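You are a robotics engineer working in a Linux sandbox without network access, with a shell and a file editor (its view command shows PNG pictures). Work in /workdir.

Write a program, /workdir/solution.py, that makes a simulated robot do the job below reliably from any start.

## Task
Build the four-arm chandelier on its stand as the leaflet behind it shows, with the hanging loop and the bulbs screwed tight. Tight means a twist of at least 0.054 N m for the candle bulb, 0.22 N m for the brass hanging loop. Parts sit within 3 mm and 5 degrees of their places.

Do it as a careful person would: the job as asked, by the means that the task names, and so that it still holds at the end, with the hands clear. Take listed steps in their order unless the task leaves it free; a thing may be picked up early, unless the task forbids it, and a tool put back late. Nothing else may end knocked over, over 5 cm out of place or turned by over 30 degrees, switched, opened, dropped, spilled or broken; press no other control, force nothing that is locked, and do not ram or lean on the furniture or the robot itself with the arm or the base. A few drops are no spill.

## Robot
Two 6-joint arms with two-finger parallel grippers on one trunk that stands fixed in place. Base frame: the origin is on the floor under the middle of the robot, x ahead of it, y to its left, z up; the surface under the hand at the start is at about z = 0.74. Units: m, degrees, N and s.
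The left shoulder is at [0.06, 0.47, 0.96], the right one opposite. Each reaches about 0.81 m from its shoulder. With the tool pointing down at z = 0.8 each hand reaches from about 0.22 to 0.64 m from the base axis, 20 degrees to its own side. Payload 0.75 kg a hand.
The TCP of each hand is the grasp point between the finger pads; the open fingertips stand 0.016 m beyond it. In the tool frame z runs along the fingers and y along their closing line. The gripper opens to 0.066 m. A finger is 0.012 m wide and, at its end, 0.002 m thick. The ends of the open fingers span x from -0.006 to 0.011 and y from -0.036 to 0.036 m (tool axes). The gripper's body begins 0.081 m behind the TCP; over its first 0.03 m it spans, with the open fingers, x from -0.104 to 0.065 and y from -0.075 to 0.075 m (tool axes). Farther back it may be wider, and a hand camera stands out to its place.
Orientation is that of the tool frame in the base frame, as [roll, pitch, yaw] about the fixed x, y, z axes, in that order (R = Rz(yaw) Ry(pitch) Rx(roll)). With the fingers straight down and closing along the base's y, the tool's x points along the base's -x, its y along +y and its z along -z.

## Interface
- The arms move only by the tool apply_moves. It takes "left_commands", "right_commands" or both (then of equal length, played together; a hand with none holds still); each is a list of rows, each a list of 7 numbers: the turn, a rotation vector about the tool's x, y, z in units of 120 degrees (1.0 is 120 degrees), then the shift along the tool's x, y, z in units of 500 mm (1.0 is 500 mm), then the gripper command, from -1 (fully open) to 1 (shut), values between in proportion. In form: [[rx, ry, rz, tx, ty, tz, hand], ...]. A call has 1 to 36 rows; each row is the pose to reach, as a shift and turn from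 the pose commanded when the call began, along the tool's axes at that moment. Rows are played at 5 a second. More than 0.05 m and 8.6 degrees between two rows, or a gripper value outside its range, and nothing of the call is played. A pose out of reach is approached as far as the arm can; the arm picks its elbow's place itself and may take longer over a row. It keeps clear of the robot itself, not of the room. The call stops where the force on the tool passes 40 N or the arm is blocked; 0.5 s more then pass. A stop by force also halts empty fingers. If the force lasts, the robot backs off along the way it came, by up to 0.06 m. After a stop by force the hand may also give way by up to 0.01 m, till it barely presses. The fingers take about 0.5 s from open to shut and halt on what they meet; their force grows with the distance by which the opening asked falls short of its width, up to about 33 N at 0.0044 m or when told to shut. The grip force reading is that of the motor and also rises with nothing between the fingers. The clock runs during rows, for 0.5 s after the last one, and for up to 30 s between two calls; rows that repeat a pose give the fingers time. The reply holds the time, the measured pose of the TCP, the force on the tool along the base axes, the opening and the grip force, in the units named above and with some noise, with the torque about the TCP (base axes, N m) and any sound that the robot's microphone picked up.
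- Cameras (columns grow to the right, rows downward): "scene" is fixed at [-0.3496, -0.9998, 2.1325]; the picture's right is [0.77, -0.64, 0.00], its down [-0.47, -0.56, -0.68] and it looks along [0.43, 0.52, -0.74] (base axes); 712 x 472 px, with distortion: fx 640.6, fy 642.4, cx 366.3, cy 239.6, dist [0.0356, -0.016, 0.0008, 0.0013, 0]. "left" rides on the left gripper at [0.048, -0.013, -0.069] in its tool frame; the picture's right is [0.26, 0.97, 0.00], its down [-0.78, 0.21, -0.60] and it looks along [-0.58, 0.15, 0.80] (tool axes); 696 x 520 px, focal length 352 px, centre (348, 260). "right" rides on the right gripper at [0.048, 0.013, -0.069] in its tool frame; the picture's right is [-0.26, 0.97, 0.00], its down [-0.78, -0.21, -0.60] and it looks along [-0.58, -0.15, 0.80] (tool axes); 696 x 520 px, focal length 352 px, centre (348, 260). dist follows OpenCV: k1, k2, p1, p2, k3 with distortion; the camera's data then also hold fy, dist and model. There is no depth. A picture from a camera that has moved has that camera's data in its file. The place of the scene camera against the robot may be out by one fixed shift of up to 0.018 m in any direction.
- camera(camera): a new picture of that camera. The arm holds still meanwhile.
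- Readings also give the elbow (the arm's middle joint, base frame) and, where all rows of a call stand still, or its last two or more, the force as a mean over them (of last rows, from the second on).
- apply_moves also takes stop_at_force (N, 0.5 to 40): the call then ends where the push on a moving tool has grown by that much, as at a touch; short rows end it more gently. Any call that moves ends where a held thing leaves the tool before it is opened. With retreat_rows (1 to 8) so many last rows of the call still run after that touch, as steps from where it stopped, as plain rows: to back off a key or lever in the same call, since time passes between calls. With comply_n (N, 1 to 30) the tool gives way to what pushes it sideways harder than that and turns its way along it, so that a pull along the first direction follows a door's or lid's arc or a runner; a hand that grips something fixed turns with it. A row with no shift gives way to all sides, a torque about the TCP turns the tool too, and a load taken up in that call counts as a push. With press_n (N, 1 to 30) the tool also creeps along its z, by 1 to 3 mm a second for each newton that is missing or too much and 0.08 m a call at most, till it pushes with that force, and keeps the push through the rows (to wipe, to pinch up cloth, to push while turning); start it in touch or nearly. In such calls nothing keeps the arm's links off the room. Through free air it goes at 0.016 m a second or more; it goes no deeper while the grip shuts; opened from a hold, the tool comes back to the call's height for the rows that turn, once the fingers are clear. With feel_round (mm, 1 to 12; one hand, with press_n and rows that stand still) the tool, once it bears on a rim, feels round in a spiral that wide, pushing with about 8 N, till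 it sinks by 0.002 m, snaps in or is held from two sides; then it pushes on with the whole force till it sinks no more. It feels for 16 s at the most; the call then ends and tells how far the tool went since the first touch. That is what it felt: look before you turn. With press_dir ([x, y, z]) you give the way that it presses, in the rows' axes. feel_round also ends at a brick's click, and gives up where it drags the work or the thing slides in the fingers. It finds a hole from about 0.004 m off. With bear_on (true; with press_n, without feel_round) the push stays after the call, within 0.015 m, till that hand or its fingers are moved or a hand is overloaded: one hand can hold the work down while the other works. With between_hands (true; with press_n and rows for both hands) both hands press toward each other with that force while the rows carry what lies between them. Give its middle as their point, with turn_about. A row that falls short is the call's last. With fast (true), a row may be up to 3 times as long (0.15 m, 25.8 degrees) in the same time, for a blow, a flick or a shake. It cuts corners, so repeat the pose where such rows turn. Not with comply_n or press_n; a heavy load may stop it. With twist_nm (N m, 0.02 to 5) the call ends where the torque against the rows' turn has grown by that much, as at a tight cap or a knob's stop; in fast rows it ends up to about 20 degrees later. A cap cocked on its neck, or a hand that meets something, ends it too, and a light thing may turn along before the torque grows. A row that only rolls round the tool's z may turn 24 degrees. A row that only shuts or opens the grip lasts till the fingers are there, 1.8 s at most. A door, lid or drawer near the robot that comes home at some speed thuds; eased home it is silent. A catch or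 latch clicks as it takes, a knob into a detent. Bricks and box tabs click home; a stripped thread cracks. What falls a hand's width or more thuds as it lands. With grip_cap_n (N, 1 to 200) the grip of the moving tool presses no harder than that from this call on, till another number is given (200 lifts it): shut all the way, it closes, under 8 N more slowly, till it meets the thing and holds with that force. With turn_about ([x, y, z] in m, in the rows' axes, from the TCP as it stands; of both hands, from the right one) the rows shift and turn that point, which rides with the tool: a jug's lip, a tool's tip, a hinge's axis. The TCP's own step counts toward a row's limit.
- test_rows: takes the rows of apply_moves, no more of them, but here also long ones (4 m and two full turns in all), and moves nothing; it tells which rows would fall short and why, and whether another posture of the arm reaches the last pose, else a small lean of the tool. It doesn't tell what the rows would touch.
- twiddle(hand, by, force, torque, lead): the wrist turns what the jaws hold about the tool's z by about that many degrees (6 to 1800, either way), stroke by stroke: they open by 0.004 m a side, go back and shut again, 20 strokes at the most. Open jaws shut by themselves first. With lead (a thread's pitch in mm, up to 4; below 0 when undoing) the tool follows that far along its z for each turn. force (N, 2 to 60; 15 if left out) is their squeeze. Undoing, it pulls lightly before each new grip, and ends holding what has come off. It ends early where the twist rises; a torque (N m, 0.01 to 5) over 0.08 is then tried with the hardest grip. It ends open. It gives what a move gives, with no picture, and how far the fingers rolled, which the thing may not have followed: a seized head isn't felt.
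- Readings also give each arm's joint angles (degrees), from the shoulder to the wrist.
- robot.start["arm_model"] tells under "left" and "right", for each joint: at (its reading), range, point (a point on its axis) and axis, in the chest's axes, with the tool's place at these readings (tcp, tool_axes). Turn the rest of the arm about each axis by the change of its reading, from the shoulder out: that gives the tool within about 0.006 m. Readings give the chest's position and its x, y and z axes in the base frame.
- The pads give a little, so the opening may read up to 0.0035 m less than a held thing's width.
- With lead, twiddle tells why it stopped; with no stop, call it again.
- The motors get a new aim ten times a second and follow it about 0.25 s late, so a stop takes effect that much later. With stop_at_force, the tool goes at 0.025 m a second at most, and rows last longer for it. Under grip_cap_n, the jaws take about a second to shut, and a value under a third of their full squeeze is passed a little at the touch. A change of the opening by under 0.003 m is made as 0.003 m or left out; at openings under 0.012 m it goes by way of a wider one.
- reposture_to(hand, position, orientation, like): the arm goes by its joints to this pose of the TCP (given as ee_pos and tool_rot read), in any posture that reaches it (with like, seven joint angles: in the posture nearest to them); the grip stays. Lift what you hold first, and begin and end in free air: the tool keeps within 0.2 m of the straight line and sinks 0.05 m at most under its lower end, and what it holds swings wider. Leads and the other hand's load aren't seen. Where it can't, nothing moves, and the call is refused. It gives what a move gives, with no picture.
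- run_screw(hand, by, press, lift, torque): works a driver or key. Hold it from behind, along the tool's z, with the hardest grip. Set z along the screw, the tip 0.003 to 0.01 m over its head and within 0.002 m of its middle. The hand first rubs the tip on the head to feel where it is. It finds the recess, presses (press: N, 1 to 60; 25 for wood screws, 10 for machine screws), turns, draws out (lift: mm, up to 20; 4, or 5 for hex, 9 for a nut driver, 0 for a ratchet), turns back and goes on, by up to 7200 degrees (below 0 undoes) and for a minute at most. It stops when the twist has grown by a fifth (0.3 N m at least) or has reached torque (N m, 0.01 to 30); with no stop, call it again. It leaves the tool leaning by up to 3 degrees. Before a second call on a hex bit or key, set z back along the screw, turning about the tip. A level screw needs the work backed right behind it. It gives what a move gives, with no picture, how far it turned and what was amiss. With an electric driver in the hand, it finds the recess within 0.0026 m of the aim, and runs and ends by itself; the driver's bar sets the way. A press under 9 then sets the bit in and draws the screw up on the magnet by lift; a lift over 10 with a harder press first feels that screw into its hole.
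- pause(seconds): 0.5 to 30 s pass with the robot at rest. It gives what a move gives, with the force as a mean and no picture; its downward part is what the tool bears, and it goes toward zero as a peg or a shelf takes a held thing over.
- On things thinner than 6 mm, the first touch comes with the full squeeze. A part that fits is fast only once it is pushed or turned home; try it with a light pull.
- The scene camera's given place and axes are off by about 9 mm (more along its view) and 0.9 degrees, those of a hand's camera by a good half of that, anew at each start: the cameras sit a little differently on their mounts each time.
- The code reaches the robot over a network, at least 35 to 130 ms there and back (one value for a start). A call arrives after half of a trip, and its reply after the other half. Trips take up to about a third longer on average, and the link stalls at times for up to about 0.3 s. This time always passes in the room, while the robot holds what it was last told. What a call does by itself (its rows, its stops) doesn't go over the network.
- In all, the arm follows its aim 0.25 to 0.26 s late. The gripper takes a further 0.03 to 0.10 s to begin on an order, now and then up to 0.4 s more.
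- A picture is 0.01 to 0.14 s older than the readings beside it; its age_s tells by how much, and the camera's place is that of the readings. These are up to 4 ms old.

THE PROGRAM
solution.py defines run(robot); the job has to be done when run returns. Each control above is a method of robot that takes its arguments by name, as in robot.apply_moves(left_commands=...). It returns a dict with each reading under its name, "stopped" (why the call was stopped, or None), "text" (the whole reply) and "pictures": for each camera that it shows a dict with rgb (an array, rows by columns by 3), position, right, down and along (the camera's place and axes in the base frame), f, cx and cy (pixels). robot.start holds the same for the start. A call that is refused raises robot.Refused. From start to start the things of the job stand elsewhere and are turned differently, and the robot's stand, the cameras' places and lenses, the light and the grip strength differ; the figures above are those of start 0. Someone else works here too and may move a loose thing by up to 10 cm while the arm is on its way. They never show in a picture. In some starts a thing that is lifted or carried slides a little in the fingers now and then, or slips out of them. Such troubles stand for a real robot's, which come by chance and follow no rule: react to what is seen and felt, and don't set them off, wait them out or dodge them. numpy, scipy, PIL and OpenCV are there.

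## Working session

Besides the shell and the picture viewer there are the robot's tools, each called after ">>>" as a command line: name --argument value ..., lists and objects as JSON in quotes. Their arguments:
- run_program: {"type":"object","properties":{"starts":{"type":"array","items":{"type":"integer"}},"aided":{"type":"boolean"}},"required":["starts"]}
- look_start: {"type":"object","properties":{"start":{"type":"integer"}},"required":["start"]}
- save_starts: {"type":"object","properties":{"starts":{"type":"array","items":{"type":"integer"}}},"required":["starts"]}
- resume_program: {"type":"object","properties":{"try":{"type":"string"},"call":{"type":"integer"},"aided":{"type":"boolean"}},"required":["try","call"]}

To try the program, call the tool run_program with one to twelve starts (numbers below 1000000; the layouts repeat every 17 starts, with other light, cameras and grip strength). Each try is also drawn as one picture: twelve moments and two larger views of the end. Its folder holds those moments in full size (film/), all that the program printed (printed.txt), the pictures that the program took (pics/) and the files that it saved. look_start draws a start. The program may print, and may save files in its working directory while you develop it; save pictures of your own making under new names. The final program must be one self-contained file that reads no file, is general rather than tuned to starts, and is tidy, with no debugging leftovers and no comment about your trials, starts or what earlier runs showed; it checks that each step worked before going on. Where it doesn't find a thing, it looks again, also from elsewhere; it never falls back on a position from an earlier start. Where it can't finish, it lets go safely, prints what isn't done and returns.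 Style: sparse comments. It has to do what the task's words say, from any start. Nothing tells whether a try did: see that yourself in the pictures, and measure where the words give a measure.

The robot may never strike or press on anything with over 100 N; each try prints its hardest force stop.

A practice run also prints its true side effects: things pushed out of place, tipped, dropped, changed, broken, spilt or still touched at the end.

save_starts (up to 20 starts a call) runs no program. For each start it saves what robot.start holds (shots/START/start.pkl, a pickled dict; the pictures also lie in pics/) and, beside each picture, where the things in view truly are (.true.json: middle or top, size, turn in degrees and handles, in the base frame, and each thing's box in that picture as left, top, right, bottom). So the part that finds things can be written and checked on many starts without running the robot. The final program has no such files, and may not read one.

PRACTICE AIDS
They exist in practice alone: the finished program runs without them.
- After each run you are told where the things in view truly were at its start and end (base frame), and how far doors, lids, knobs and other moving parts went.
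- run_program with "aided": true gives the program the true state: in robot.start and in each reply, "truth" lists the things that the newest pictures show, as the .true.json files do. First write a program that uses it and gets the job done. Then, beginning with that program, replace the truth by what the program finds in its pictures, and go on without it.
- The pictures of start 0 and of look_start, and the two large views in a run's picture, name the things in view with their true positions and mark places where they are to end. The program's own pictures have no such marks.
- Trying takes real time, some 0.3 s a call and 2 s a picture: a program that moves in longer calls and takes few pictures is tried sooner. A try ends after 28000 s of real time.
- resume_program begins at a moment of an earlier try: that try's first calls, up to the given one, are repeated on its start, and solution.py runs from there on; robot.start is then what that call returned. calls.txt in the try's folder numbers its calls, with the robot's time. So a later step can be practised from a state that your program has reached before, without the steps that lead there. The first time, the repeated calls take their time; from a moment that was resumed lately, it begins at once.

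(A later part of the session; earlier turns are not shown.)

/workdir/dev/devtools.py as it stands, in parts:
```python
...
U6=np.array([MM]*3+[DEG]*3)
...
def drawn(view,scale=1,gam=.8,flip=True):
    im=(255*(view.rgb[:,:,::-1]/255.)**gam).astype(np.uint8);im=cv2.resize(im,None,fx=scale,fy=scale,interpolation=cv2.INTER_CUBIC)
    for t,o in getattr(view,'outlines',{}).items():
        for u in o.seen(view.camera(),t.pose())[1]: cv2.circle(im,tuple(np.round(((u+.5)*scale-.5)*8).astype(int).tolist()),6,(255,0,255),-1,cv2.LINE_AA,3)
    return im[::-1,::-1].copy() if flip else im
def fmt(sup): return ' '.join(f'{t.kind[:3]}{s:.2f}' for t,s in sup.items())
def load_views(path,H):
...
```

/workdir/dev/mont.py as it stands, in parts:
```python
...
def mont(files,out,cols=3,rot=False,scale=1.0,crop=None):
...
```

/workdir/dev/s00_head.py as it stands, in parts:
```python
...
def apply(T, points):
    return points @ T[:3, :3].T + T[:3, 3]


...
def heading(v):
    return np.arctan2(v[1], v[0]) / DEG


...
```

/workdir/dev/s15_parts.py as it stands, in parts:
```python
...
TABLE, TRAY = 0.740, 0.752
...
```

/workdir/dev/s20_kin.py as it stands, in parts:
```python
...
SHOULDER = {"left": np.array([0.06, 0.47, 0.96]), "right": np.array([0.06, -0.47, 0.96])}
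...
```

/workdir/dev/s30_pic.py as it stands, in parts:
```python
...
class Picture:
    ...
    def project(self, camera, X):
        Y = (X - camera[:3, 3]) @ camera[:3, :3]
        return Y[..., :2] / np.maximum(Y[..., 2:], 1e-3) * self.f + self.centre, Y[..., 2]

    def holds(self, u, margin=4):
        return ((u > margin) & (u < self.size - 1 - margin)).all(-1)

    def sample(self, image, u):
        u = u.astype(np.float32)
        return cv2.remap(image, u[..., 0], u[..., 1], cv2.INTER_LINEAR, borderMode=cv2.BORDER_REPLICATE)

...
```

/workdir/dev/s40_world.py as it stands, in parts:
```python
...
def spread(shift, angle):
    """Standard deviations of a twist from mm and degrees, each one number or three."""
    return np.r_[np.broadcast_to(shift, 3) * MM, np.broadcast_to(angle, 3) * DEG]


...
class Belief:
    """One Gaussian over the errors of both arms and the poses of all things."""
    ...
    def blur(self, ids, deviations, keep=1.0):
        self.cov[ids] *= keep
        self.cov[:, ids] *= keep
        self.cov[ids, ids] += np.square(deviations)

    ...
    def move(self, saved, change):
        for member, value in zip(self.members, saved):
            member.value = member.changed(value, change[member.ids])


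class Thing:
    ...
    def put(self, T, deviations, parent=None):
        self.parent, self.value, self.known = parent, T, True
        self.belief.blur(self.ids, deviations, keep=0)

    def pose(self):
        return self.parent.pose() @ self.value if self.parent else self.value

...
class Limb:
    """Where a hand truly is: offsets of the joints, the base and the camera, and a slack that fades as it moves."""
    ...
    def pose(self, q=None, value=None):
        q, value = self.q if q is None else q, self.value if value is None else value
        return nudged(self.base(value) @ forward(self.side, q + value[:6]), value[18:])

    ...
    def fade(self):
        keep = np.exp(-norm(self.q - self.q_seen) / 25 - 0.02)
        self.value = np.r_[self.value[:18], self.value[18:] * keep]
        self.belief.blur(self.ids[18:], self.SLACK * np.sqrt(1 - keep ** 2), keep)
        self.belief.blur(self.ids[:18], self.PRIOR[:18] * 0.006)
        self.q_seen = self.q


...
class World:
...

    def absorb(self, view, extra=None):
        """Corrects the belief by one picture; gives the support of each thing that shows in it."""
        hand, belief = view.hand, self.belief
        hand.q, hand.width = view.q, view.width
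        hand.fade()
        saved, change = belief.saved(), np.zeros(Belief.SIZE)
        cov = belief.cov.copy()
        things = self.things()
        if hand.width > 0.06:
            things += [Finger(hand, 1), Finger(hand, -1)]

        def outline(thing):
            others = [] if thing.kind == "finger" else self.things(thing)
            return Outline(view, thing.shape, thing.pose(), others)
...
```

```bash
cd /workdir; cat dev/devtools.py dev/devrun.py dev/lib.py dev/mk.sh tmp/e8.py tmp/ebase.py
```

```text
np.set_printoptions(precision=3,suppress=True,linewidth=170)
U6=np.array([MM]*3+[DEG]*3)
NAMES={'curved brass arm':'arm','amber bead':'bead','brass drip pan':'pan','teal baluster':'baluster','brass clamping plate':'plate','brass chandelier body':'body','ivory candle sleeve':'sleeve'}
def truth_things(truth):
    out=[]
    for t in truth:
        k=NAMES.get(t['name'])
        if not k: continue
        R=rz(t['yaw']);c=np.array(t['centre'])
        p=c-R@[.0485 if k=='arm' else 0,0,0];p[2]=t['foot_top_z'][0]+(.002 if k=='arm' else 0)
        out.append([k,pose(p,R@ry(1 if k=='arm' else 0)@rz(45 if k=='body' else 0))])
    return out
def drawn(view,scale=1,gam=.8,flip=True):
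    im=(255*(view.rgb[:,:,::-1]/255.)**gam).astype(np.uint8);im=cv2.resize(im,None,fx=scale,fy=scale,interpolation=cv2.INTER_CUBIC)
    for t,o in getattr(view,'outlines',{}).items():
        for u in o.seen(view.camera(),t.pose())[1]: cv2.circle(im,tuple(np.round(((u+.5)*scale-.5)*8).astype(int).tolist()),6,(255,0,255),-1,cv2.LINE_AA,3)
    return im[::-1,::-1].copy() if flip else im
def fmt(sup): return ' '.join(f'{t.kind[:3]}{s:.2f}' for t,s in sup.items())
def load_views(path,H):
    import pickle
    L=pickle.load(open(path,'rb'));V=[]
    for n,kw,r in L:
        if n=='camera' and kw['camera'] in H:
            s=kw['camera'];p=dict(r['pictures'][s]);p['rgb']=cv2.imdecode(p['rgb'],1);V.append(View(H[s],p))
        elif 'left_width' in r:
            for s in H:H[s].width=r[s+'_width']
    return V,L[0][2]

import pickle,time,os,sys,traceback
class Tap:
    """dev: records calls"""
    def __init__(s,robot): s.r=robot;s.start=robot.start;s.log=[('start',{},robot.start)];s.n=0;s.Refused=robot.Refused
    def __getattr__(s,name):
        if name.startswith('__'): raise AttributeError(name)
        f=getattr(s.r,name)
        def call(**kw):
            r=f(**kw);s.n+=1
            q={k:v for k,v in r.items() if k!='pictures'}
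            q['pictures']={c:{k:(cv2.imencode('.png',v)[1] if k=='rgb' else v) for k,v in p.items()} for c,p in r.get('pictures',{}).items()}
            s.log.append((name,kw,q));return r
        return call
    def save(s): pickle.dump(s.log,open('log.pkl','wb'))
def aim(side,p,tilt=0,roll=0,side_tilt=0):
    d=np.array(p)-SHOULDER[side]
    return pose(p,rz(heading(d))@rx(side_tilt)@ry(-tilt)@rz(roll)@DOWN)
def goto(h,T,**kw):
    q=h.joints_for(T)
    assert q is not None and q[2]>16,(q,T)
    return h.follow(h.between(h.q,q),**kw)
def err(h,T): return twist_between(T,h.pose())/U6
def shot(W,h,name=None):
    v=h.look();sup=W.absorb(v)
    if name: cv2.imwrite(f'v_{name}.jpg',drawn(v))
    return sup
def boot0(robot,sides=('left','right')):
    W=World();H={s:Hand(robot,W.belief,s) for s in SHOULDER}
    W.tray.put(pose([.4435,-.0552,TRAY]),spread((1,1,.01),(.001,.001,.1)))
    L=truth_things(robot.start['truth'])+[['loop',pose([.555,.13,TRAY],rz(-90))]]+[['bulb',pose([.4435+x*MM,-.3905,TRAY])] for x in COLUMNS]
    for k,T in L:
        t=next(p for p in W.parts if p.kind==k and not p.known);t.put(T,spread((.6,.6,.3),(.3,.3,1)))
    for s,h in H.items():
        h.anchor();m=-MIRROR[s]
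        if s in sides:
            for p,tilt,roll in(([.33,.12*m,1.04],10,0),([.42,.2*m,1.0],10,80),([.4,.1*m,1.03],25,-80)):
                goto(h,aim(s,p,tilt,roll));print(fmt(shot(W,h)))
        goto(h,aim(s,[.25,.42*m,1.03]))
    return W,H
def tru(robot,name):
    r=robot.camera(camera='scene')
    for t in r['truth']:
        if name in t['name']: print('  truth',t['name'],t['centre'],t['yaw'],t['tilt'],t['foot_top_z'])
def rep(h,tag,T=None):
    r=h.reply;s=h.side
    print(tag,'p',(h.pose()[:3,3]*1000).round(1),'err',None if T is None else err(h,T).round(1),'F',r[s+'_ft_force'],'M',r[s+'_wrist_torque'],'w',r[s+'_width'],r[s+'_grip_force'],r['stopped'] or '',r.get('sound') or '')
def settle(h,T,tol=.5,n=4):
    for i in range(n):
        h.slide(T)
        if norm(err(h,T)[:3])<tol: break
    return i+1
def grab(W,h,t,width=0,**kw):
    h.jaws(width,**kw);t.attach(h);W.belief.blur(t.ids,spread(1,2))
def show(t,T=None):
    sd=np.sqrt(np.diag(t.belief.cov)[t.ids])/U6
    return f"{t.kind} {(t.value[:3,3]*1000).round(1)} {(turn_vector(t.value[:3,:3])/DEG).round(1) if T is None else (twist_between(T,t.value)/U6).round(1)} sd {sd.round(1)}"
class _P(pickle.Pickler):
    def persistent_id(s,o): return 'robot' if isinstance(o,Tap) else ('shape',next(k for k,v in SHAPES.items() if v is o)) if isinstance(o,Shape) and o is not FINGERTIP else None
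class _U(pickle.Unpickler):
    def persistent_load(s,p): return s.robot if p=='robot' else SHAPES[p[1]]
    def find_class(s,m,n): return globals()[n] if n in globals() and not m.startswith(('numpy','scipy','builtins')) else super().find_class(m,n)
def checkpoint(robot,state,name):
    sys.modules.setdefault(World.__module__,type(sys)('m')).__dict__.update(globals())
    with open(f'cp_{name}.pkl','wb') as f: _P(f).dump((robot.n,state))
    print('CHECKPOINT',name,'call',robot.n)
def restore(robot,path):
    with open(path,'rb') as f:
        u=_U(f);u.robot=robot;robot.n,state=u.load();return state
import pickle,sys,json,os,time,glob
for f in sorted(glob.glob('/workdir/dev/s[0-9][0-9]_*.py')): exec(compile(open(f).read(),f,'exec'))
sys.path.insert(0,'/workdir/dev')
from mont import mont
exec(open('/workdir/dev/devtools.py').read())
#!/bin/bash
cd /workdir; cat dev/s[0-9][0-9]_*.py > solution.py
if [ -n "$1" ]; then cat dev/devtools.py dev/devrun.py $1 >> solution.py; fi
python -m py_compile solution.py
def tool(p,yaw,tilt): return pose(p,rz(yaw)@ry(-tilt)@DOWN)
S={'left':[((.30,.05,1.04),-10,-5),((.42,.10,1.02),-20,10),((.36,.12,1.03),60,-10),((.46,.30,1.04),10,12),((.42,.40,1.04),-80,-5),((.30,.30,1.05),0,-5)],
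   'right':[((.30,-.42,1.05),-5,-5),((.42,-.50,1.04),80,-8),((.48,-.40,1.04),0,12),((.40,-.22,1.03),-65,-10),((.45,-.16,1.02),20,12),((.30,-.13,1.05),10,-5)]}
def run(robot):
    robot=Tap(robot);W=World();H={s:Hand(robot,W.belief,s) for s in SHOULDER}
    for s in ('right','left'):H[s].anchor()
    goto(H['right'],aim('right',[.25,-.42,1.06]))
    for s,h in H.items():
        for a in S[s]: goto(h,tool(*a));h.look()
        goto(h,aim(s,[.25,-.42*MIRROR[s],1.06]))
    robot.save()
exec_arm=0
def tool_at(h,p,tilt=0,roll=0):
    return aim(h.side,p,tilt,roll)
def pick(W,h,t,z,tag,tilt=0,roll=0,open_=OPEN,x=-.0034,**kw):
    G=lambda:aim(h.side,apply(t.pose(),np.array([0,0,z])),tilt,roll)@pose([x,0,0])
    print('--',t.kind,h.joints_for(G()))
    goto(h,shifted(G(),[0,0,.15]));h.jaws(OPEN);h.slide(shifted(G(),[0,0,.07]),.02);print(fmt(shot(W,h,tag+'a')));h.jaws(open_)
    g=G();settle(h,shifted(g,[0,0,.02]),1);settle(h,g);rep(h,'at',g);grab(W,h,t,**kw);v0=t.value;rep(h,'shut',g);print(fmt(shot(W,h,tag+'b')),show(t,v0))
    h.slide(shifted(g,[0,0,.03]),.004);h.slide(shifted(g,[0,0,.12]),.01);W.belief.blur(t.ids,spread(.5,1));print(fmt(shot(W,h,tag+'c')),show(t,v0));rep(h,'up')
    return v0
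def seat_fn(h,t,frame,roll=None):
    def seat(dz):
        F=frame()@pose([0,0,dz]);best=None
        for a in range(0,360,3):
            T=F@pose(R=rz(a))@inv(t.value);q=h.joints_for(T)
            if q is not None:
                c=abs(wrap(heading(-T[:2,0]+T[:2,2]*1e-3)-heading(F[:3,3]-SHOULDER[h.side])-(roll or 0)))
                if best is None or c<best[0]: best=c,a
        return best[1]
    a=seat(0)
    return lambda dz:frame()@pose([0,0,dz],rz(a))@inv(t.value)
def put(W,h,t,seat,v0,tag,dzs,high=.02):
    print(h.joints_for(seat(high)))
    T=h.pose();goto(h,shifted(aim(h.side,(T[:3,3]+SHOULDER[h.side]*[1,1,0]*.2)/[1.2,1.2,1]*[1,1,0]+[0,0,1.0]),[0,0,0]))
    goto(h,seat(high));print(fmt(shot(W,h,tag+'d')),show(t,v0));print(settle(h,seat(.003)));print(fmt(shot(W,h,tag+'e')),show(t,v0))
    print(settle(h,seat(.002),.4));rep(h,'above',seat(.002))
    for dz in dzs:
        h.slide(seat(dz),.004,learn=False);rep(h,f'in {dz}',seat(dz))
    W.belief.blur(t.ids,spread(1,3));print(fmt(shot(W,h,tag+'f')),show(t,v0))
def release(W,h,t,parent,drop,up,tag):
    h.slide(h.pose());h.jaws(min(OPEN,h.width+.014));t.attach(parent);t.value=shifted(t.value,[0,0,-drop]);W.belief.blur(t.ids,spread(2,2));h.slide(shifted(h.pose(),[0,0,up]),.02);print(fmt(shot(W,h,tag+'g')),show(t));rep(h,'rel')
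def kind(W,k): return [p for p in W.parts if p.kind==k]
def pick_arm(W,h,arm,tag,z=.066):
    best=None
    for a in (90,-90):
        grasp=pose([.0911,0,z],rz(a)@DOWN)@pose([-.0034,0,0])
        q=h.joints_for(arm.pose()@grasp)
        if best is None or abs(q[5]+40)<best[0]: best=abs(q[5]+40),grasp
    grasp=best[1]
    G=arm.pose()@grasp;print(h.joints_for(G))
    goto(h,shifted(G,[0,0,.17]));h.jaws(.04);h.slide(shifted(G,[0,0,.05]),.02);print(fmt(shot(W,h,tag+'a')));G=arm.pose()@grasp
    settle(h,G);rep(h,'at',G);shot(W,h,tag+'b');grab(W,h,arm);v0=arm.value;rep(h,'shut',G);print(fmt(shot(W,h,tag+'c')),show(arm,v0))
    h.slide(shifted(G,[0,0,.03]),.004);rep(h,'up');h.slide(shifted(G,[0,0,.19]),.01);W.belief.blur(arm.ids,spread(1,2));print(fmt(shot(W,h,tag+'d')),show(arm,v0))
    return v0
def put_arm(robot,W,h,arm,k,v0,tag,off=(0,0)):
    b=W.body
    seat=lambda dz:b.pose()@pose(R=rz(90*k))@pose([.029+off[0],off[1],.0874+dz])@inv(arm.value)
    print(h.joints_for(seat(.06)))
    goto(h,seat(.07));print(fmt(shot(W,h,tag+'e')));h.slide(seat(.02),.02);print(fmt(shot(W,h,tag+'f')),show(arm,v0));print(settle(h,seat(.004)));print(fmt(shot(W,h,tag+'g')),show(arm,v0),show(b))
    print(settle(h,seat(.002),.3));rep(h,'above',seat(.002))
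    for dz in(-.002,-.005,-.009,-.014,-.02,-.026):
        h.slide(seat(dz),.003,learn=False);rep(h,f'in {dz}',seat(dz))
    W.belief.blur(arm.ids,spread(1,3));print(fmt(shot(W,h,tag+'h')),show(arm,v0))
    h.slide(h.pose());h.jaws(.04);arm.attach(b);W.belief.blur(arm.ids,spread(2,2));h.slide(shifted(h.pose(),[0,0,.06]),.02);print(fmt(shot(W,h,tag+'i')),show(arm))
    h.slide(shifted(h.pose(),[0,0,.06]),.02)
```

```bash
cd /workdir; cat dev/mont.py; ls runs | tail -15; cat > tmp/v1.py <<'E'
exec(open('dev/lib.py').read())
W=World();H={s:Limb(W.belief,s) for s in SHOULDER}
V,st=load_views('runs/021_start7/log.pkl',H)
mont([v.rgb[::-1,::-1,::-1].copy() for v in V],c=3,s=.8)
for t in st['truth']: print(t)
E
python tmp/v1.py | cut -c1-260
```

```text
import sys,cv2,numpy as np
def mont(files,out,cols=3,rot=False,scale=1.0,crop=None):
    ims=[]
    for f in files:
        im=cv2.imread(f) if isinstance(f,str) else f
        if crop: im=im[crop[1]:crop[3],crop[0]:crop[2]]
        if rot: im=im[::-1,::-1]
        im=cv2.resize(im,None,fx=scale,fy=scale,interpolation=cv2.INTER_CUBIC if scale>1 else cv2.INTER_AREA)
        if isinstance(f,str): cv2.putText(im,f.split('/')[-1][:-4],(5,18),0,.6,(0,0,255),2)
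        ims.append(im)
    h=max(i.shape[0] for i in ims);w=max(i.shape[1] for i in ims)
    ims=[np.pad(i,((0,h-i.shape[0]),(0,w-i.shape[1]),(0,0))) for i in ims]
    while len(ims)%cols: ims.append(ims[0]*0)
    cv2.imwrite(out,np.vstack([np.hstack(ims[r:r+cols]) for r in range(0,len(ims),cols)]))
if __name__=='__main__':
    import argparse
    a=argparse.ArgumentParser();a.add_argument('files',nargs='+');a.add_argument('-o',default='tmp/m.jpg');a.add_argument('-c',type=int,default=3);a.add_argument('-r',action='store_true');a.add_argument('-s',type=float,default=1);a.add_argument('-k',type=int,nargs=4)
    a=a.parse_args();mont(a.files,a.o,a.c,a.r,a.s,a.k)
018_start0
019_start0
020_start0
021_start0
021_start1
021_start13
021_start14
021_start15
021_start2
021_start3
021_start4
021_start5
021_start6
021_start7
021_start9Traceback (most recent call last):
  File "/workdir/tmp/v1.py", line 4, in <module>
    mont([v.rgb[::-1,::-1,::-1].copy() for v in V],c=3,s=.8)
    ~~~~^^^^^^^^^^^^^^^^^^^^^^^^^^^^^^^^^^^^^^^^^^^^^^^^^^^^
TypeError: mont() got an unexpected keyword argument 'c'
```

View /workdir/tmp/m.jpg

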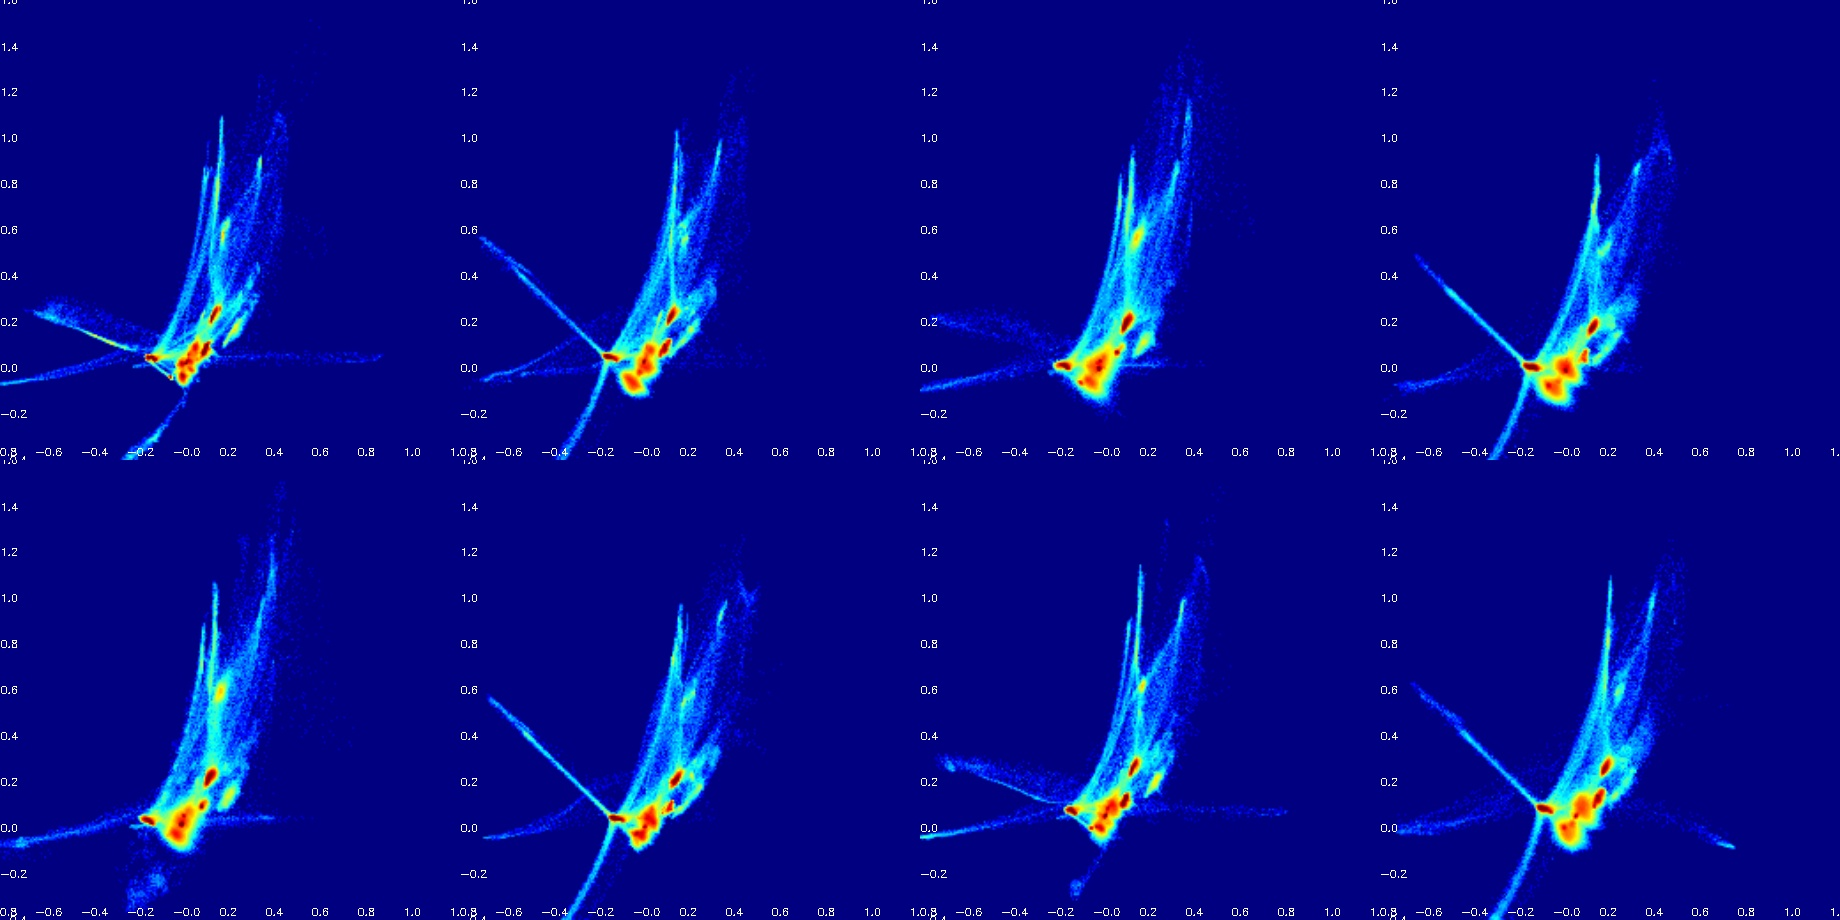

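```bash
cd /workdir; sed -i 's/def mont(files,out,cols=3/def mont(files,out="tmp\/m.jpg",cols=3/' dev/mont.py; sed -i 's/c=3,s=.8/cols=3,scale=.8/' tmp/v1.py; python tmp/v1.py | cut -c1-230
```

```text
{'name': 'brass chandelier body', 'centre': [0.495, -0.055, 0.848], 'size': [0.152, 0.152, 0.193], 'yaw': -90.0, 'tilt': 0, 'foot_top_z': [0.752, 0.945]}
{'name': 'curved brass arm', 'centre': [0.293, 0.232, 0.789], 'size': [0.115, 0.028, 0.085], 'yaw': 62.0, 'tilt': 10, 'foot_top_z': [0.737, 0.841]}
{'name': 'brass drip pan', 'centre': [0.323, -0.215, 0.759], 'size': [0.055, 0.055, 0.015], 'yaw': -84.0, 'tilt': 0, 'foot_top_z': [0.752, 0.767]}
{'name': 'ivory candle sleeve', 'centre': [0.634, -0.342, 0.753], 'size': [0.027, 0.027, 0.04], 'yaw': -91.0, 'tilt': 90, 'foot_top_z': [0.737, 0.769]}
{'name': 'curved brass arm', 'centre': [0.421, 0.258, 0.793], 'size': [0.115, 0.028, 0.085], 'yaw': -109.0, 'tilt': 1, 'foot_top_z': [0.749, 0.836]}
{'name': 'brass drip pan', 'centre': [0.442, -0.239, 0.759], 'size': [0.055, 0.055, 0.015], 'yaw': -36.0, 'tilt': 0, 'foot_top_z': [0.752, 0.767]}
{'name': 'ivory candle sleeve', 'centre': [0.547, -0.47, 0.753], 'size': [0.027, 0.027, 0.04], 'yaw': 1.0, 'tilt': 90, 'foot_top_z': [0.735, 0.772]}
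{'name': 'curved brass arm', 'centre': [0.481, 0.257, 0.793], 'size': [0.115, 0.028, 0.085], 'yaw': -90.0, 'tilt': 1, 'foot_top_z': [0.75, 0.835]}
{'name': 'brass drip pan', 'centre': [0.362, -0.049, 0.759], 'size': [0.055, 0.055, 0.015], 'yaw': 120.0, 'tilt': 0, 'foot_top_z': [0.752, 0.767]}
{'name': 'ivory candle sleeve', 'centre': [0.44, -0.475, 0.753], 'size': [0.027, 0.027, 0.04], 'yaw': -179.0, 'tilt': 90, 'foot_top_z': [0.735, 0.772]}
{'name': 'curved brass arm', 'centre': [0.554, 0.257, 0.793], 'size': [0.115, 0.028, 0.085], 'yaw': -90.0, 'tilt': 1, 'foot_top_z': [0.75, 0.835]}
{'name': 'brass drip pan', 'centre': [0.573, -0.174, 0.759], 'size': [0.055, 0.055, 0.015], 'yaw': -96.0, 'tilt': 0, 'foot_top_z': [0.752, 0.767]}
{'name': 'ivory candle sleeve', 'centre': [0.48, -0.32, 0.772], 'size': [0.027, 0.027, 0.04], 'yaw': 39.0, 'tilt': 0, 'foot_top_z': [0.752, 0.792]}
{'name': 'brass clamping plate', 'centre': [0.278, 0.042, 0.755], 'size': [0.053, 0.053, 0.012], 'yaw': 172.0, 'tilt': 22, 'foot_top_z': [0.739, 0.772]}
{'name': 'teal baluster', 'centre': [0.377, 0.135, 0.778], 'size': [0.048, 0.048, 0.052], 'yaw': -88.0, 'tilt': 0, 'foot_top_z': [0.752, 0.804]}
{'name': 'amber bead', 'centre': [0.289, -0.108, 0.767], 'size': [0.034, 0.034, 0.03], 'yaw': 63.0, 'tilt': 0, 'foot_top_z': [0.752, 0.782]}
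```

View /workdir/tmp/m.jpg

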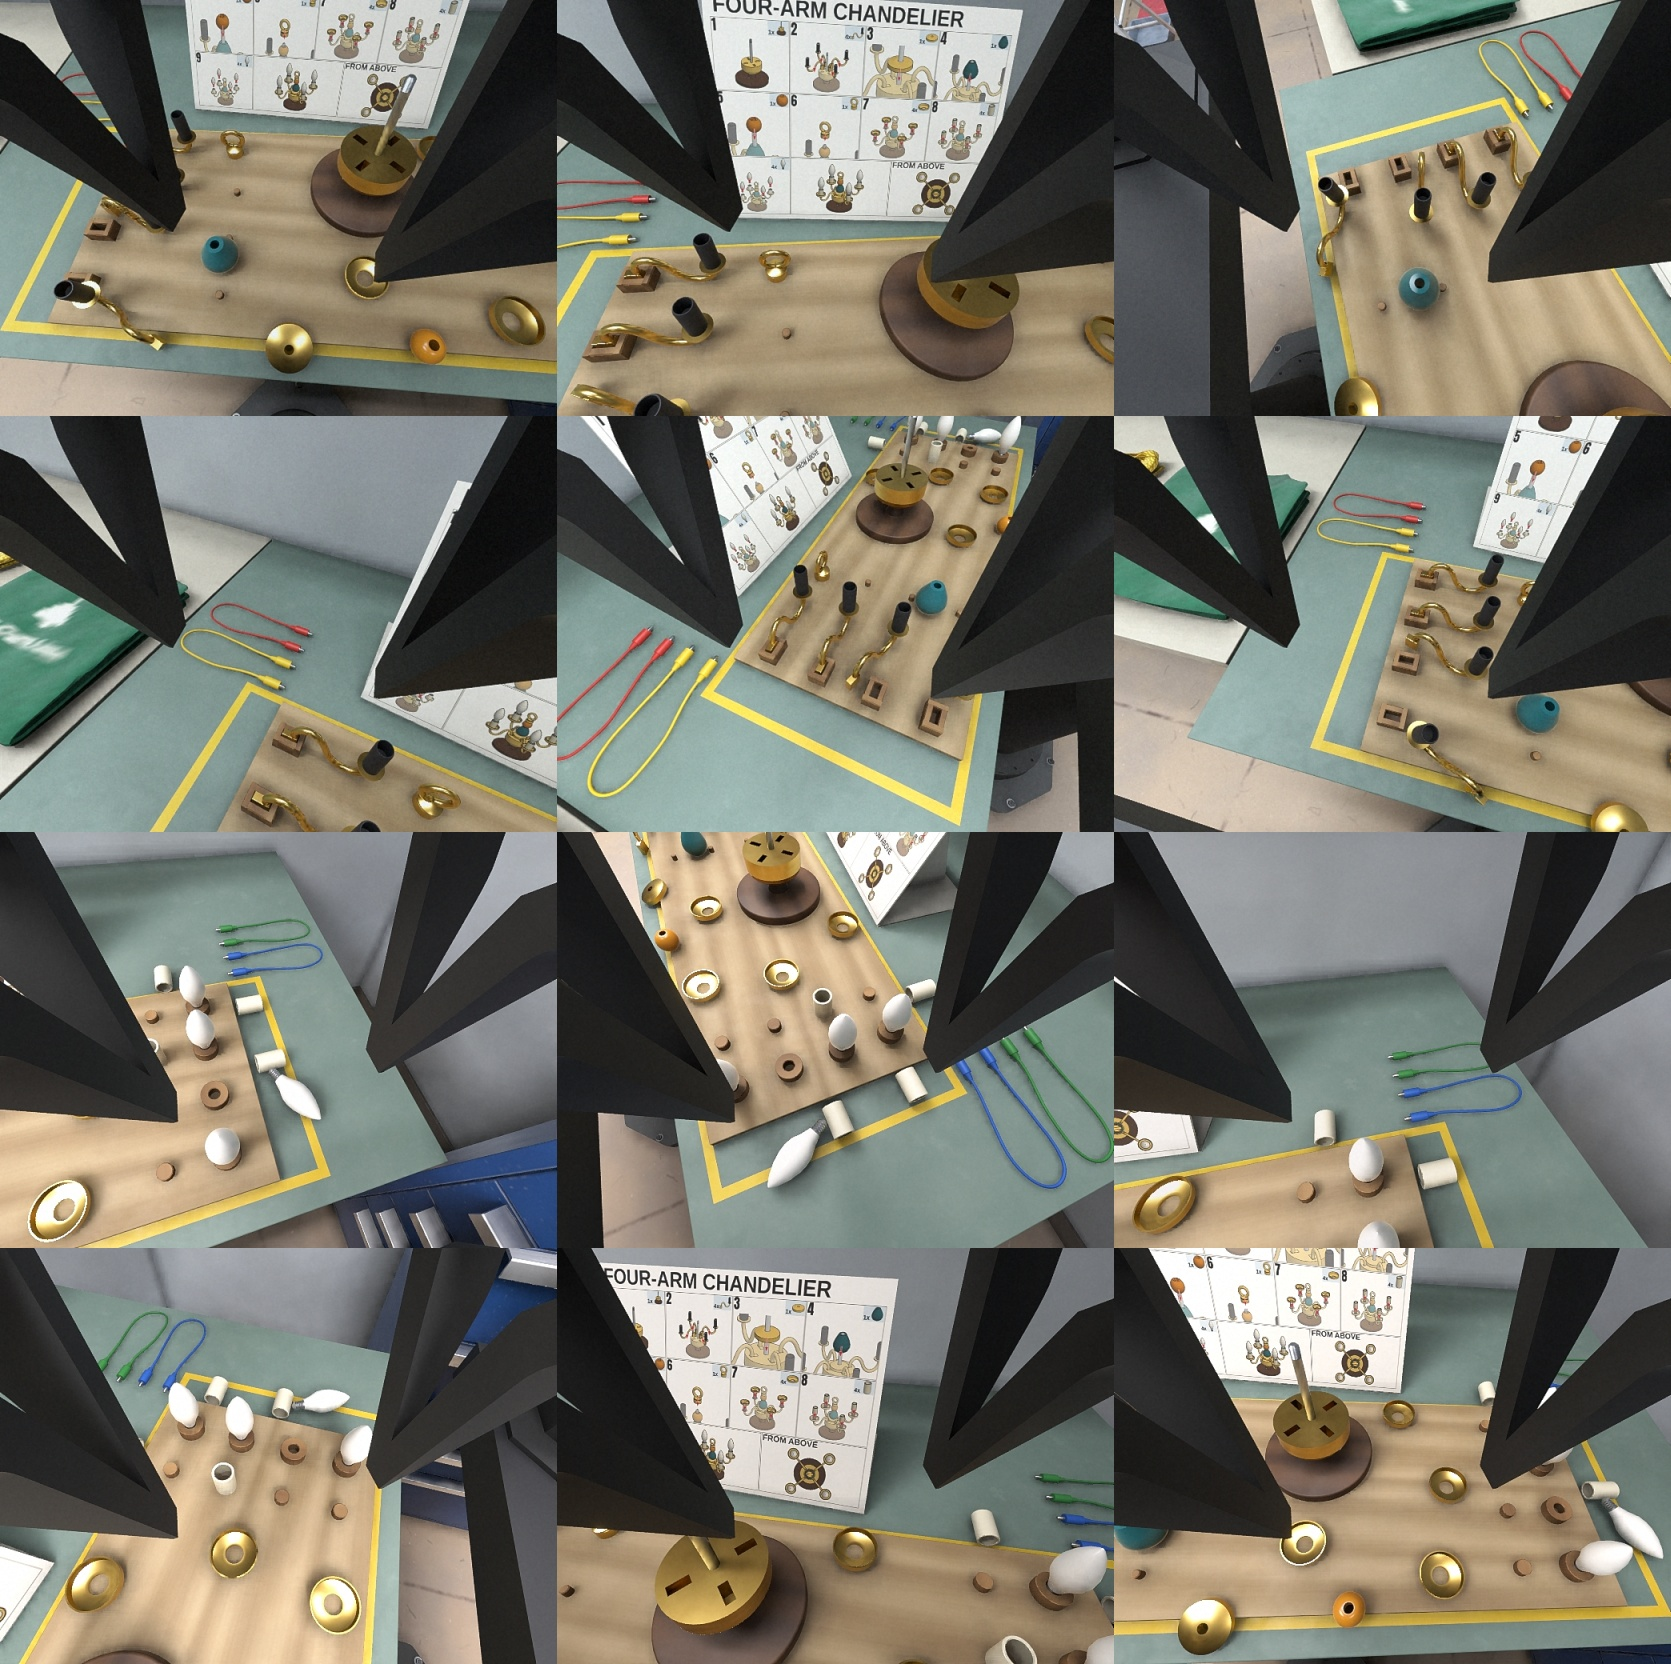

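```bash
cd /workdir; cat > dev/s50_find.py <<'E'


# ---------------------------------------------------------------- finding things

WOOD, GREEN = np.array([0.13, 0.24]), np.array([-0.14, 0.04])


def tints(view):
    """Logarithms of red to green, green to blue, and of the brightness."""
    r, g, b = np.log(cv2.GaussianBlur(view.rgb, (0, 0), 1).astype(np.float32) + 8).transpose(2, 0, 1)
    return np.dstack([r - g, g - b, g])


def colour_cast(views):
    """The shift of tint that lays the commonest colours on those of the tray and the table."""
    pixels = np.vstack([tints(v)[::3, ::3].reshape(-1, 3) for v in views])
    counts = np.histogram2d(*pixels[pixels[:, 2] > 4.2, :2].T, 200, [(-0.5, 0.5)] * 2)[0]
    counts = ndimage.gaussian_filter(counts, 2)
    shifts = np.indices((49, 49)).reshape(2, -1).T - 24
    score = np.prod([counts[tuple((shifts + int(100) + (c * 200).astype(int)).T)] for c in (WOOD, GREEN)], axis=0)
    return shifts[score.argmax()] / 200


def near(tint, centre, widths):
    return np.exp(-0.5 * (((tint[..., :2] - centre) / widths) ** 2).sum(-1)).astype(np.float32)


def tray_hint(view, tray):
    """Scores a guess by wood inside the tray's rim and the table's green outside."""
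    tint = tints(view)[..., :2] - view.hand.cast
    wood = cv2.GaussianBlur(near(tint, WOOD, (0.04, 0.05)) - near(tint, GREEN, (0.05, 0.04)), (0, 0), 2)
    grid = np.mgrid[-0.19:0.2:0.02, -0.47:0.48:0.02, 0:1].reshape(3, -1).T
    depth = (tray.shape.high[:2] - np.abs(grid[:, :2])).min(1)
    X = apply(tray.pose(), grid[depth < 0.06])
    sign = np.sign(depth[depth < 0.06]).astype(np.float32)
    return lambda project: (lambda u: 2 * (view.sample(wood, u) * view.holds(u) * sign).mean(1))(project(X))
E
cat > tmp/b1.py <<'E'
exec(open('dev/lib.py').read())
def boot(n,verbose=False):
    W=World();H={s:Limb(W.belief,s) for s in SHOULDER}
    V,st=load_views(f'runs/021_start{n}/log.pkl',H)
    for s,h in H.items(): h.cast=colour_cast([v for v in V if v.hand is h])
    W.tray.put(pose([.48,-.07,TRAY]),spread((50,40,.01),(.001,.001,1.5)))
    out=[]
    for i in (4,7,5,9,2,11,0,6,1,10,3,8):
        v=V[i];sup=W.absorb(v,tray_hint(v,W.tray));out.append(sup.get(W.tray,0))
    print(n,[h.cast for h in H.values()],np.array(out).round(2),W.tray.value[:3,3].round(4),round(heading(W.tray.value[:,0]),2))
    return W,H,V,st
if __name__=='__main__':
  for n in sys.argv[1:]:
    t=time.time();W,H,V,st=boot(n);print(time.time()-t)
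  mont([drawn(v) for v in V],cols=3,scale=.8)
E
python tmp/b1.py 0 1 2 3 4 5 6 9 13 14 15 7
```

```text
0 [array([-0.01,  0.  ]), array([0.025, 0.01 ])] [0.63 0.63 0.74 0.61 0.67 0.67 0.65 0.62 0.62 0.57 0.69 0.59] [ 0.441 -0.057  0.752] -0.24
6.751622438430786
1 [array([0.05, 0.03]), array([0.005, 0.015])] [0.63 0.61 0.73 0.57 0.63 0.63 0.63 0.63 0.6  0.72 0.76 0.68] [ 0.449 -0.102  0.752] 0.26
6.903283596038818
2 [array([ 0.   , -0.005]), array([-0.015,  0.   ])] [0.68 0.69 0.78 0.67 0.74 0.78 0.75 0.69 0.55 0.6  0.79 0.66] [ 0.548 -0.057  0.752] -0.1
6.779736280441284
3 [array([-0.015, -0.005]), array([-0.04, -0.02])] [0.65 0.6  0.67 0.61 0.4  0.71 0.11 0.7  0.16 0.6  0.72 0.57] [ 0.439 -0.053  0.752] -0.32
6.437088966369629
4 [array([-0.03 , -0.035]), array([-0.005, -0.04 ])] [0.62 0.67 0.7  0.6  0.69 0.61 0.57 0.64 0.61 0.62 0.71 0.59] [ 0.443 -0.054  0.752] -0.11
7.067186594009399
5 [array([0.045, 0.015]), array([0.02, 0.  ])] [0.67 0.64 0.72 0.57 0.56 0.66 0.68 0.59 0.67 0.71 0.65 0.64] [ 0.441 -0.052  0.752] 0.28
6.851616621017456
6 [array([-0.02, -0.01]), array([-0.005,  0.005])] [0.68 0.64 0.72 0.62 0.62 0.71 0.6  0.67 0.45 0.69 0.72 0.62] [ 0.437 -0.106  0.752] -0.07
6.7798378467559814
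9 [array([0.  , 0.03]), array([0.05, 0.04])] [0.65 0.63 0.67 0.66 0.63 0.72 0.65 0.67 0.55 0.57 0.59 0.59] [ 0.542 -0.043  0.752] 0.96
6.781266689300537
13 [array([-0.02 , -0.045]), array([-0.015, -0.035])] [0.66 0.52 0.7  0.61 0.66 0.57 0.63 0.53 0.59 0.55 0.64 0.51] [ 0.442 -0.049  0.752] -0.03
6.88288950920105
14 [array([0.015, 0.01 ]), array([0.04 , 0.015])] [0.71 0.67 0.67 0.58 0.66 0.64 0.62 0.63 0.63 0.65 0.73 0.57] [ 0.439 -0.05   0.752] 0.32
6.757112979888916
15 [array([0.005, 0.01 ]), array([0.01 , 0.025])] [0.64 0.65 0.7  0.58 0.67 0.65 0.6  0.64 0.55 0.64 0.68 0.64] [ 0.448 -0.05   0.752] 0.14
6.744503736495972
7 [array([-0.015, -0.015]), array([0.015, 0.   ])] [0.7  0.72 0.69 0.62 0.68 0.74 0.58 0.71 0.61 0.61 0.68 0.61] [ 0.439 -0.06   0.752] -0.46
6.695733070373535
```

```bash
cd /workdir; cat > tmp/b2.py <<'E'
exec(open('tmp/b1.py').read().split('if __name__')[0])
W=World();H={s:Limb(W.belief,s) for s in SHOULDER}
V,st=load_views(f'runs/021_start3/log.pkl',H)
for s,h in H.items(): h.cast=colour_cast([v for v in V if v.hand is h])
W.tray.put(pose([.48,-.07,TRAY]),spread((50,40,.01),(.001,.001,1.5)))
ims=[]
for i in (4,7,5,9,2,11,0):
    v=V[i];sup=W.absorb(v,tray_hint(v,W.tray));print(i,fmt(sup),v.hand.value[:6],(v.hand.value[6:12]/U6).round(1),(v.hand.value[12:18]/U6).round(1))
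    if i<6: ims.append(drawn(v))
mont(ims,cols=2)
E
python tmp/b2.py
```

```text
4 tra0.65 fin0.99 fin0.99 [ 0.117  0.019 -0.069 -3.319 -1.509 -0.142] [ 0.3 -0.2 -0.5  0.1 -0.  -0. ] [-3.2 -1.5 -2.   0.1 -0.  -0.2]
7 tra0.60 fin0.98 fin1.00 [-0.564  0.129 -0.141  4.028  4.517  1.251] [ 3.3 -0.4  2.1  0.1  0.  -0.1] [ 2.8 -1.8  3.5 -0.1  0.   0.1]
5 tra0.67 fin0.96 fin0.95 [ 0.577 -0.105 -0.152 -2.91  -1.132 -1.102] [-3.4  1.   0.1  0.2  0.1 -0.1] [-3.5 -1.9 -2.  -0.1  0.2 -0.2]
9 tra0.61 fin1.00 fin0.92 [-0.997  0.782 -0.709  4.015  3.761  0.391] [ 3.5  0.7  4.6  0.2  0.3 -0.2] [ 2.6 -2.   3.3 -0.3  0.2 -0. ]
2 tra0.40 fin0.97 fin0.99 [ 0.619  0.17  -0.167 -2.938 -1.383 -0.636] [-3.7 -0.3  1.1  0.3  0.  -0.2] [-3.4 -1.7 -2.   0.   0.1 -0.2]
11 tra0.71 fin1.00 fin1.00 [-1.186  0.701 -0.722  4.067  3.563  0.038] [ 4.4  1.   5.6  0.1  0.5 -0.3] [ 2.8 -1.9  3.4 -0.2  0.1  0. ]
0 tra0.11 fin0.93 fin0.88 [ 0.558  0.155 -0.165 -2.933 -1.377 -0.585] [-4.  -1.1  1.1  0.3  0.  -0.1] [-3.4 -1.7 -2.   0.   0.1 -0.2]
```

View /workdir/tmp/m.jpg

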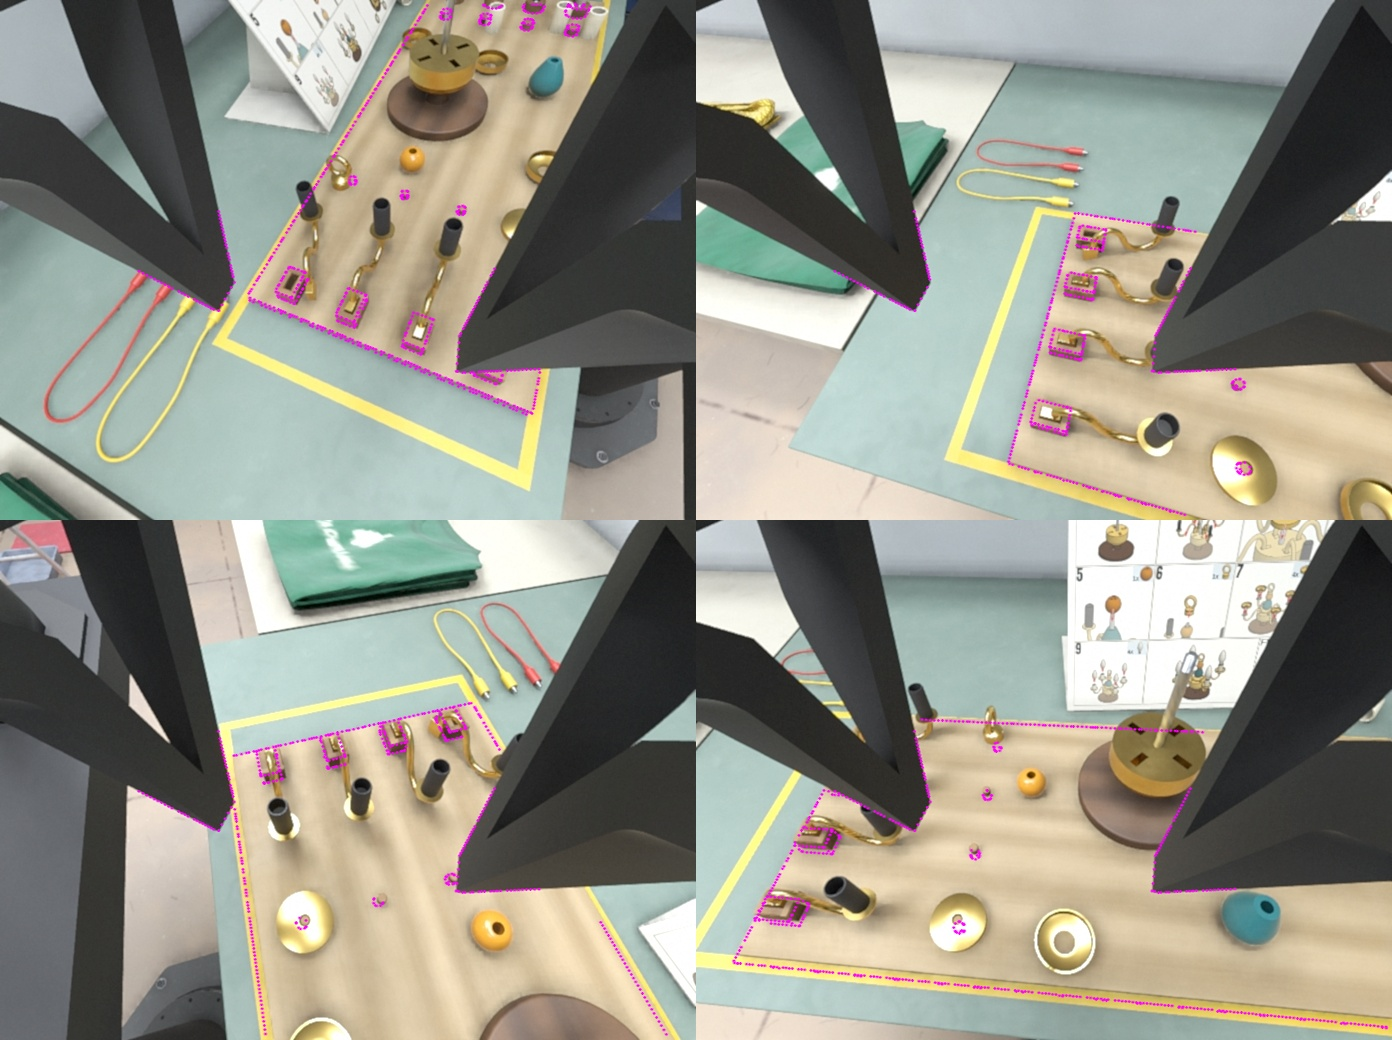

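```bash
cd /workdir; python - <<'E'
import re
s=open('dev/s40_world.py').read()
s=s.replace('''    def absorb(self, view, extra=None):
        """Corrects the belief by one picture; gives the support of each thing that shows in it."""
        hand, belief = view.hand, self.belief
        hand.q, hand.width = view.q, view.width
        hand.fade()
        saved,''','''    def absorb(self, view, hint=None):
        """Corrects the belief by one picture; gives the support of each thing that shows in it."""
        hand, belief = view.hand, self.belief
        hand.q, hand.width = view.q, view.width
        hand.fade()
        saved, cov, tries = belief.saved(), belief.cov, []
        for doubt in (0, 0.25):
            belief.move(saved, np.zeros(Belief.SIZE))
            belief.cov = cov.copy()
            belief.blur(hand.ids[:12], hand.PRIOR[:12] * doubt)
            support = self.correct(view, hint)
            sizes = {t: len(view.outlines[t]) for t in support if t.kind != "finger" and t.parent is not hand}
            agreement = sum(n * support[t] for t, n in sizes.items()) / max(sum(sizes.values()), 1)
            tries.append((agreement - doubt / 4, belief.saved(), belief.cov, support))
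            if agreement > 0.55 or sum(sizes.values()) < 100:
                break
        _, saved, belief.cov, support = max(tries, key=lambda entry: entry[0])
        belief.move(saved, np.zeros(Belief.SIZE))
        return support

    def correct(self, view, extra):
        hand, belief = view.hand, self.belief
        saved,''')
open('dev/s40_world.py','w').write(s)
E
python tmp/b1.py 3 6 13 7
```

```text
3 [array([-0.015, -0.005]), array([-0.04, -0.02])] [0.65 0.6  0.67 0.61 0.71 0.71 0.72 0.69 0.61 0.6  0.74 0.57] [ 0.439 -0.054  0.752] -0.48
8.375410795211792
6 [array([-0.02, -0.01]), array([-0.005,  0.005])] [0.68 0.64 0.72 0.62 0.62 0.71 0.6  0.67 0.64 0.69 0.66 0.62] [ 0.437 -0.105  0.752] 0.08
8.266867876052856
13 [array([-0.02 , -0.045]), array([-0.015, -0.035])] [0.66 0.52 0.7  0.61 0.66 0.57 0.63 0.53 0.59 0.55 0.64 0.51] [ 0.442 -0.049  0.752] -0.03
13.289393186569214
7 [array([-0.015, -0.015]), array([0.015, 0.   ])] [0.7  0.72 0.69 0.62 0.68 0.74 0.58 0.71 0.61 0.61 0.68 0.61] [ 0.439 -0.06   0.752] -0.46
6.624559164047241
```

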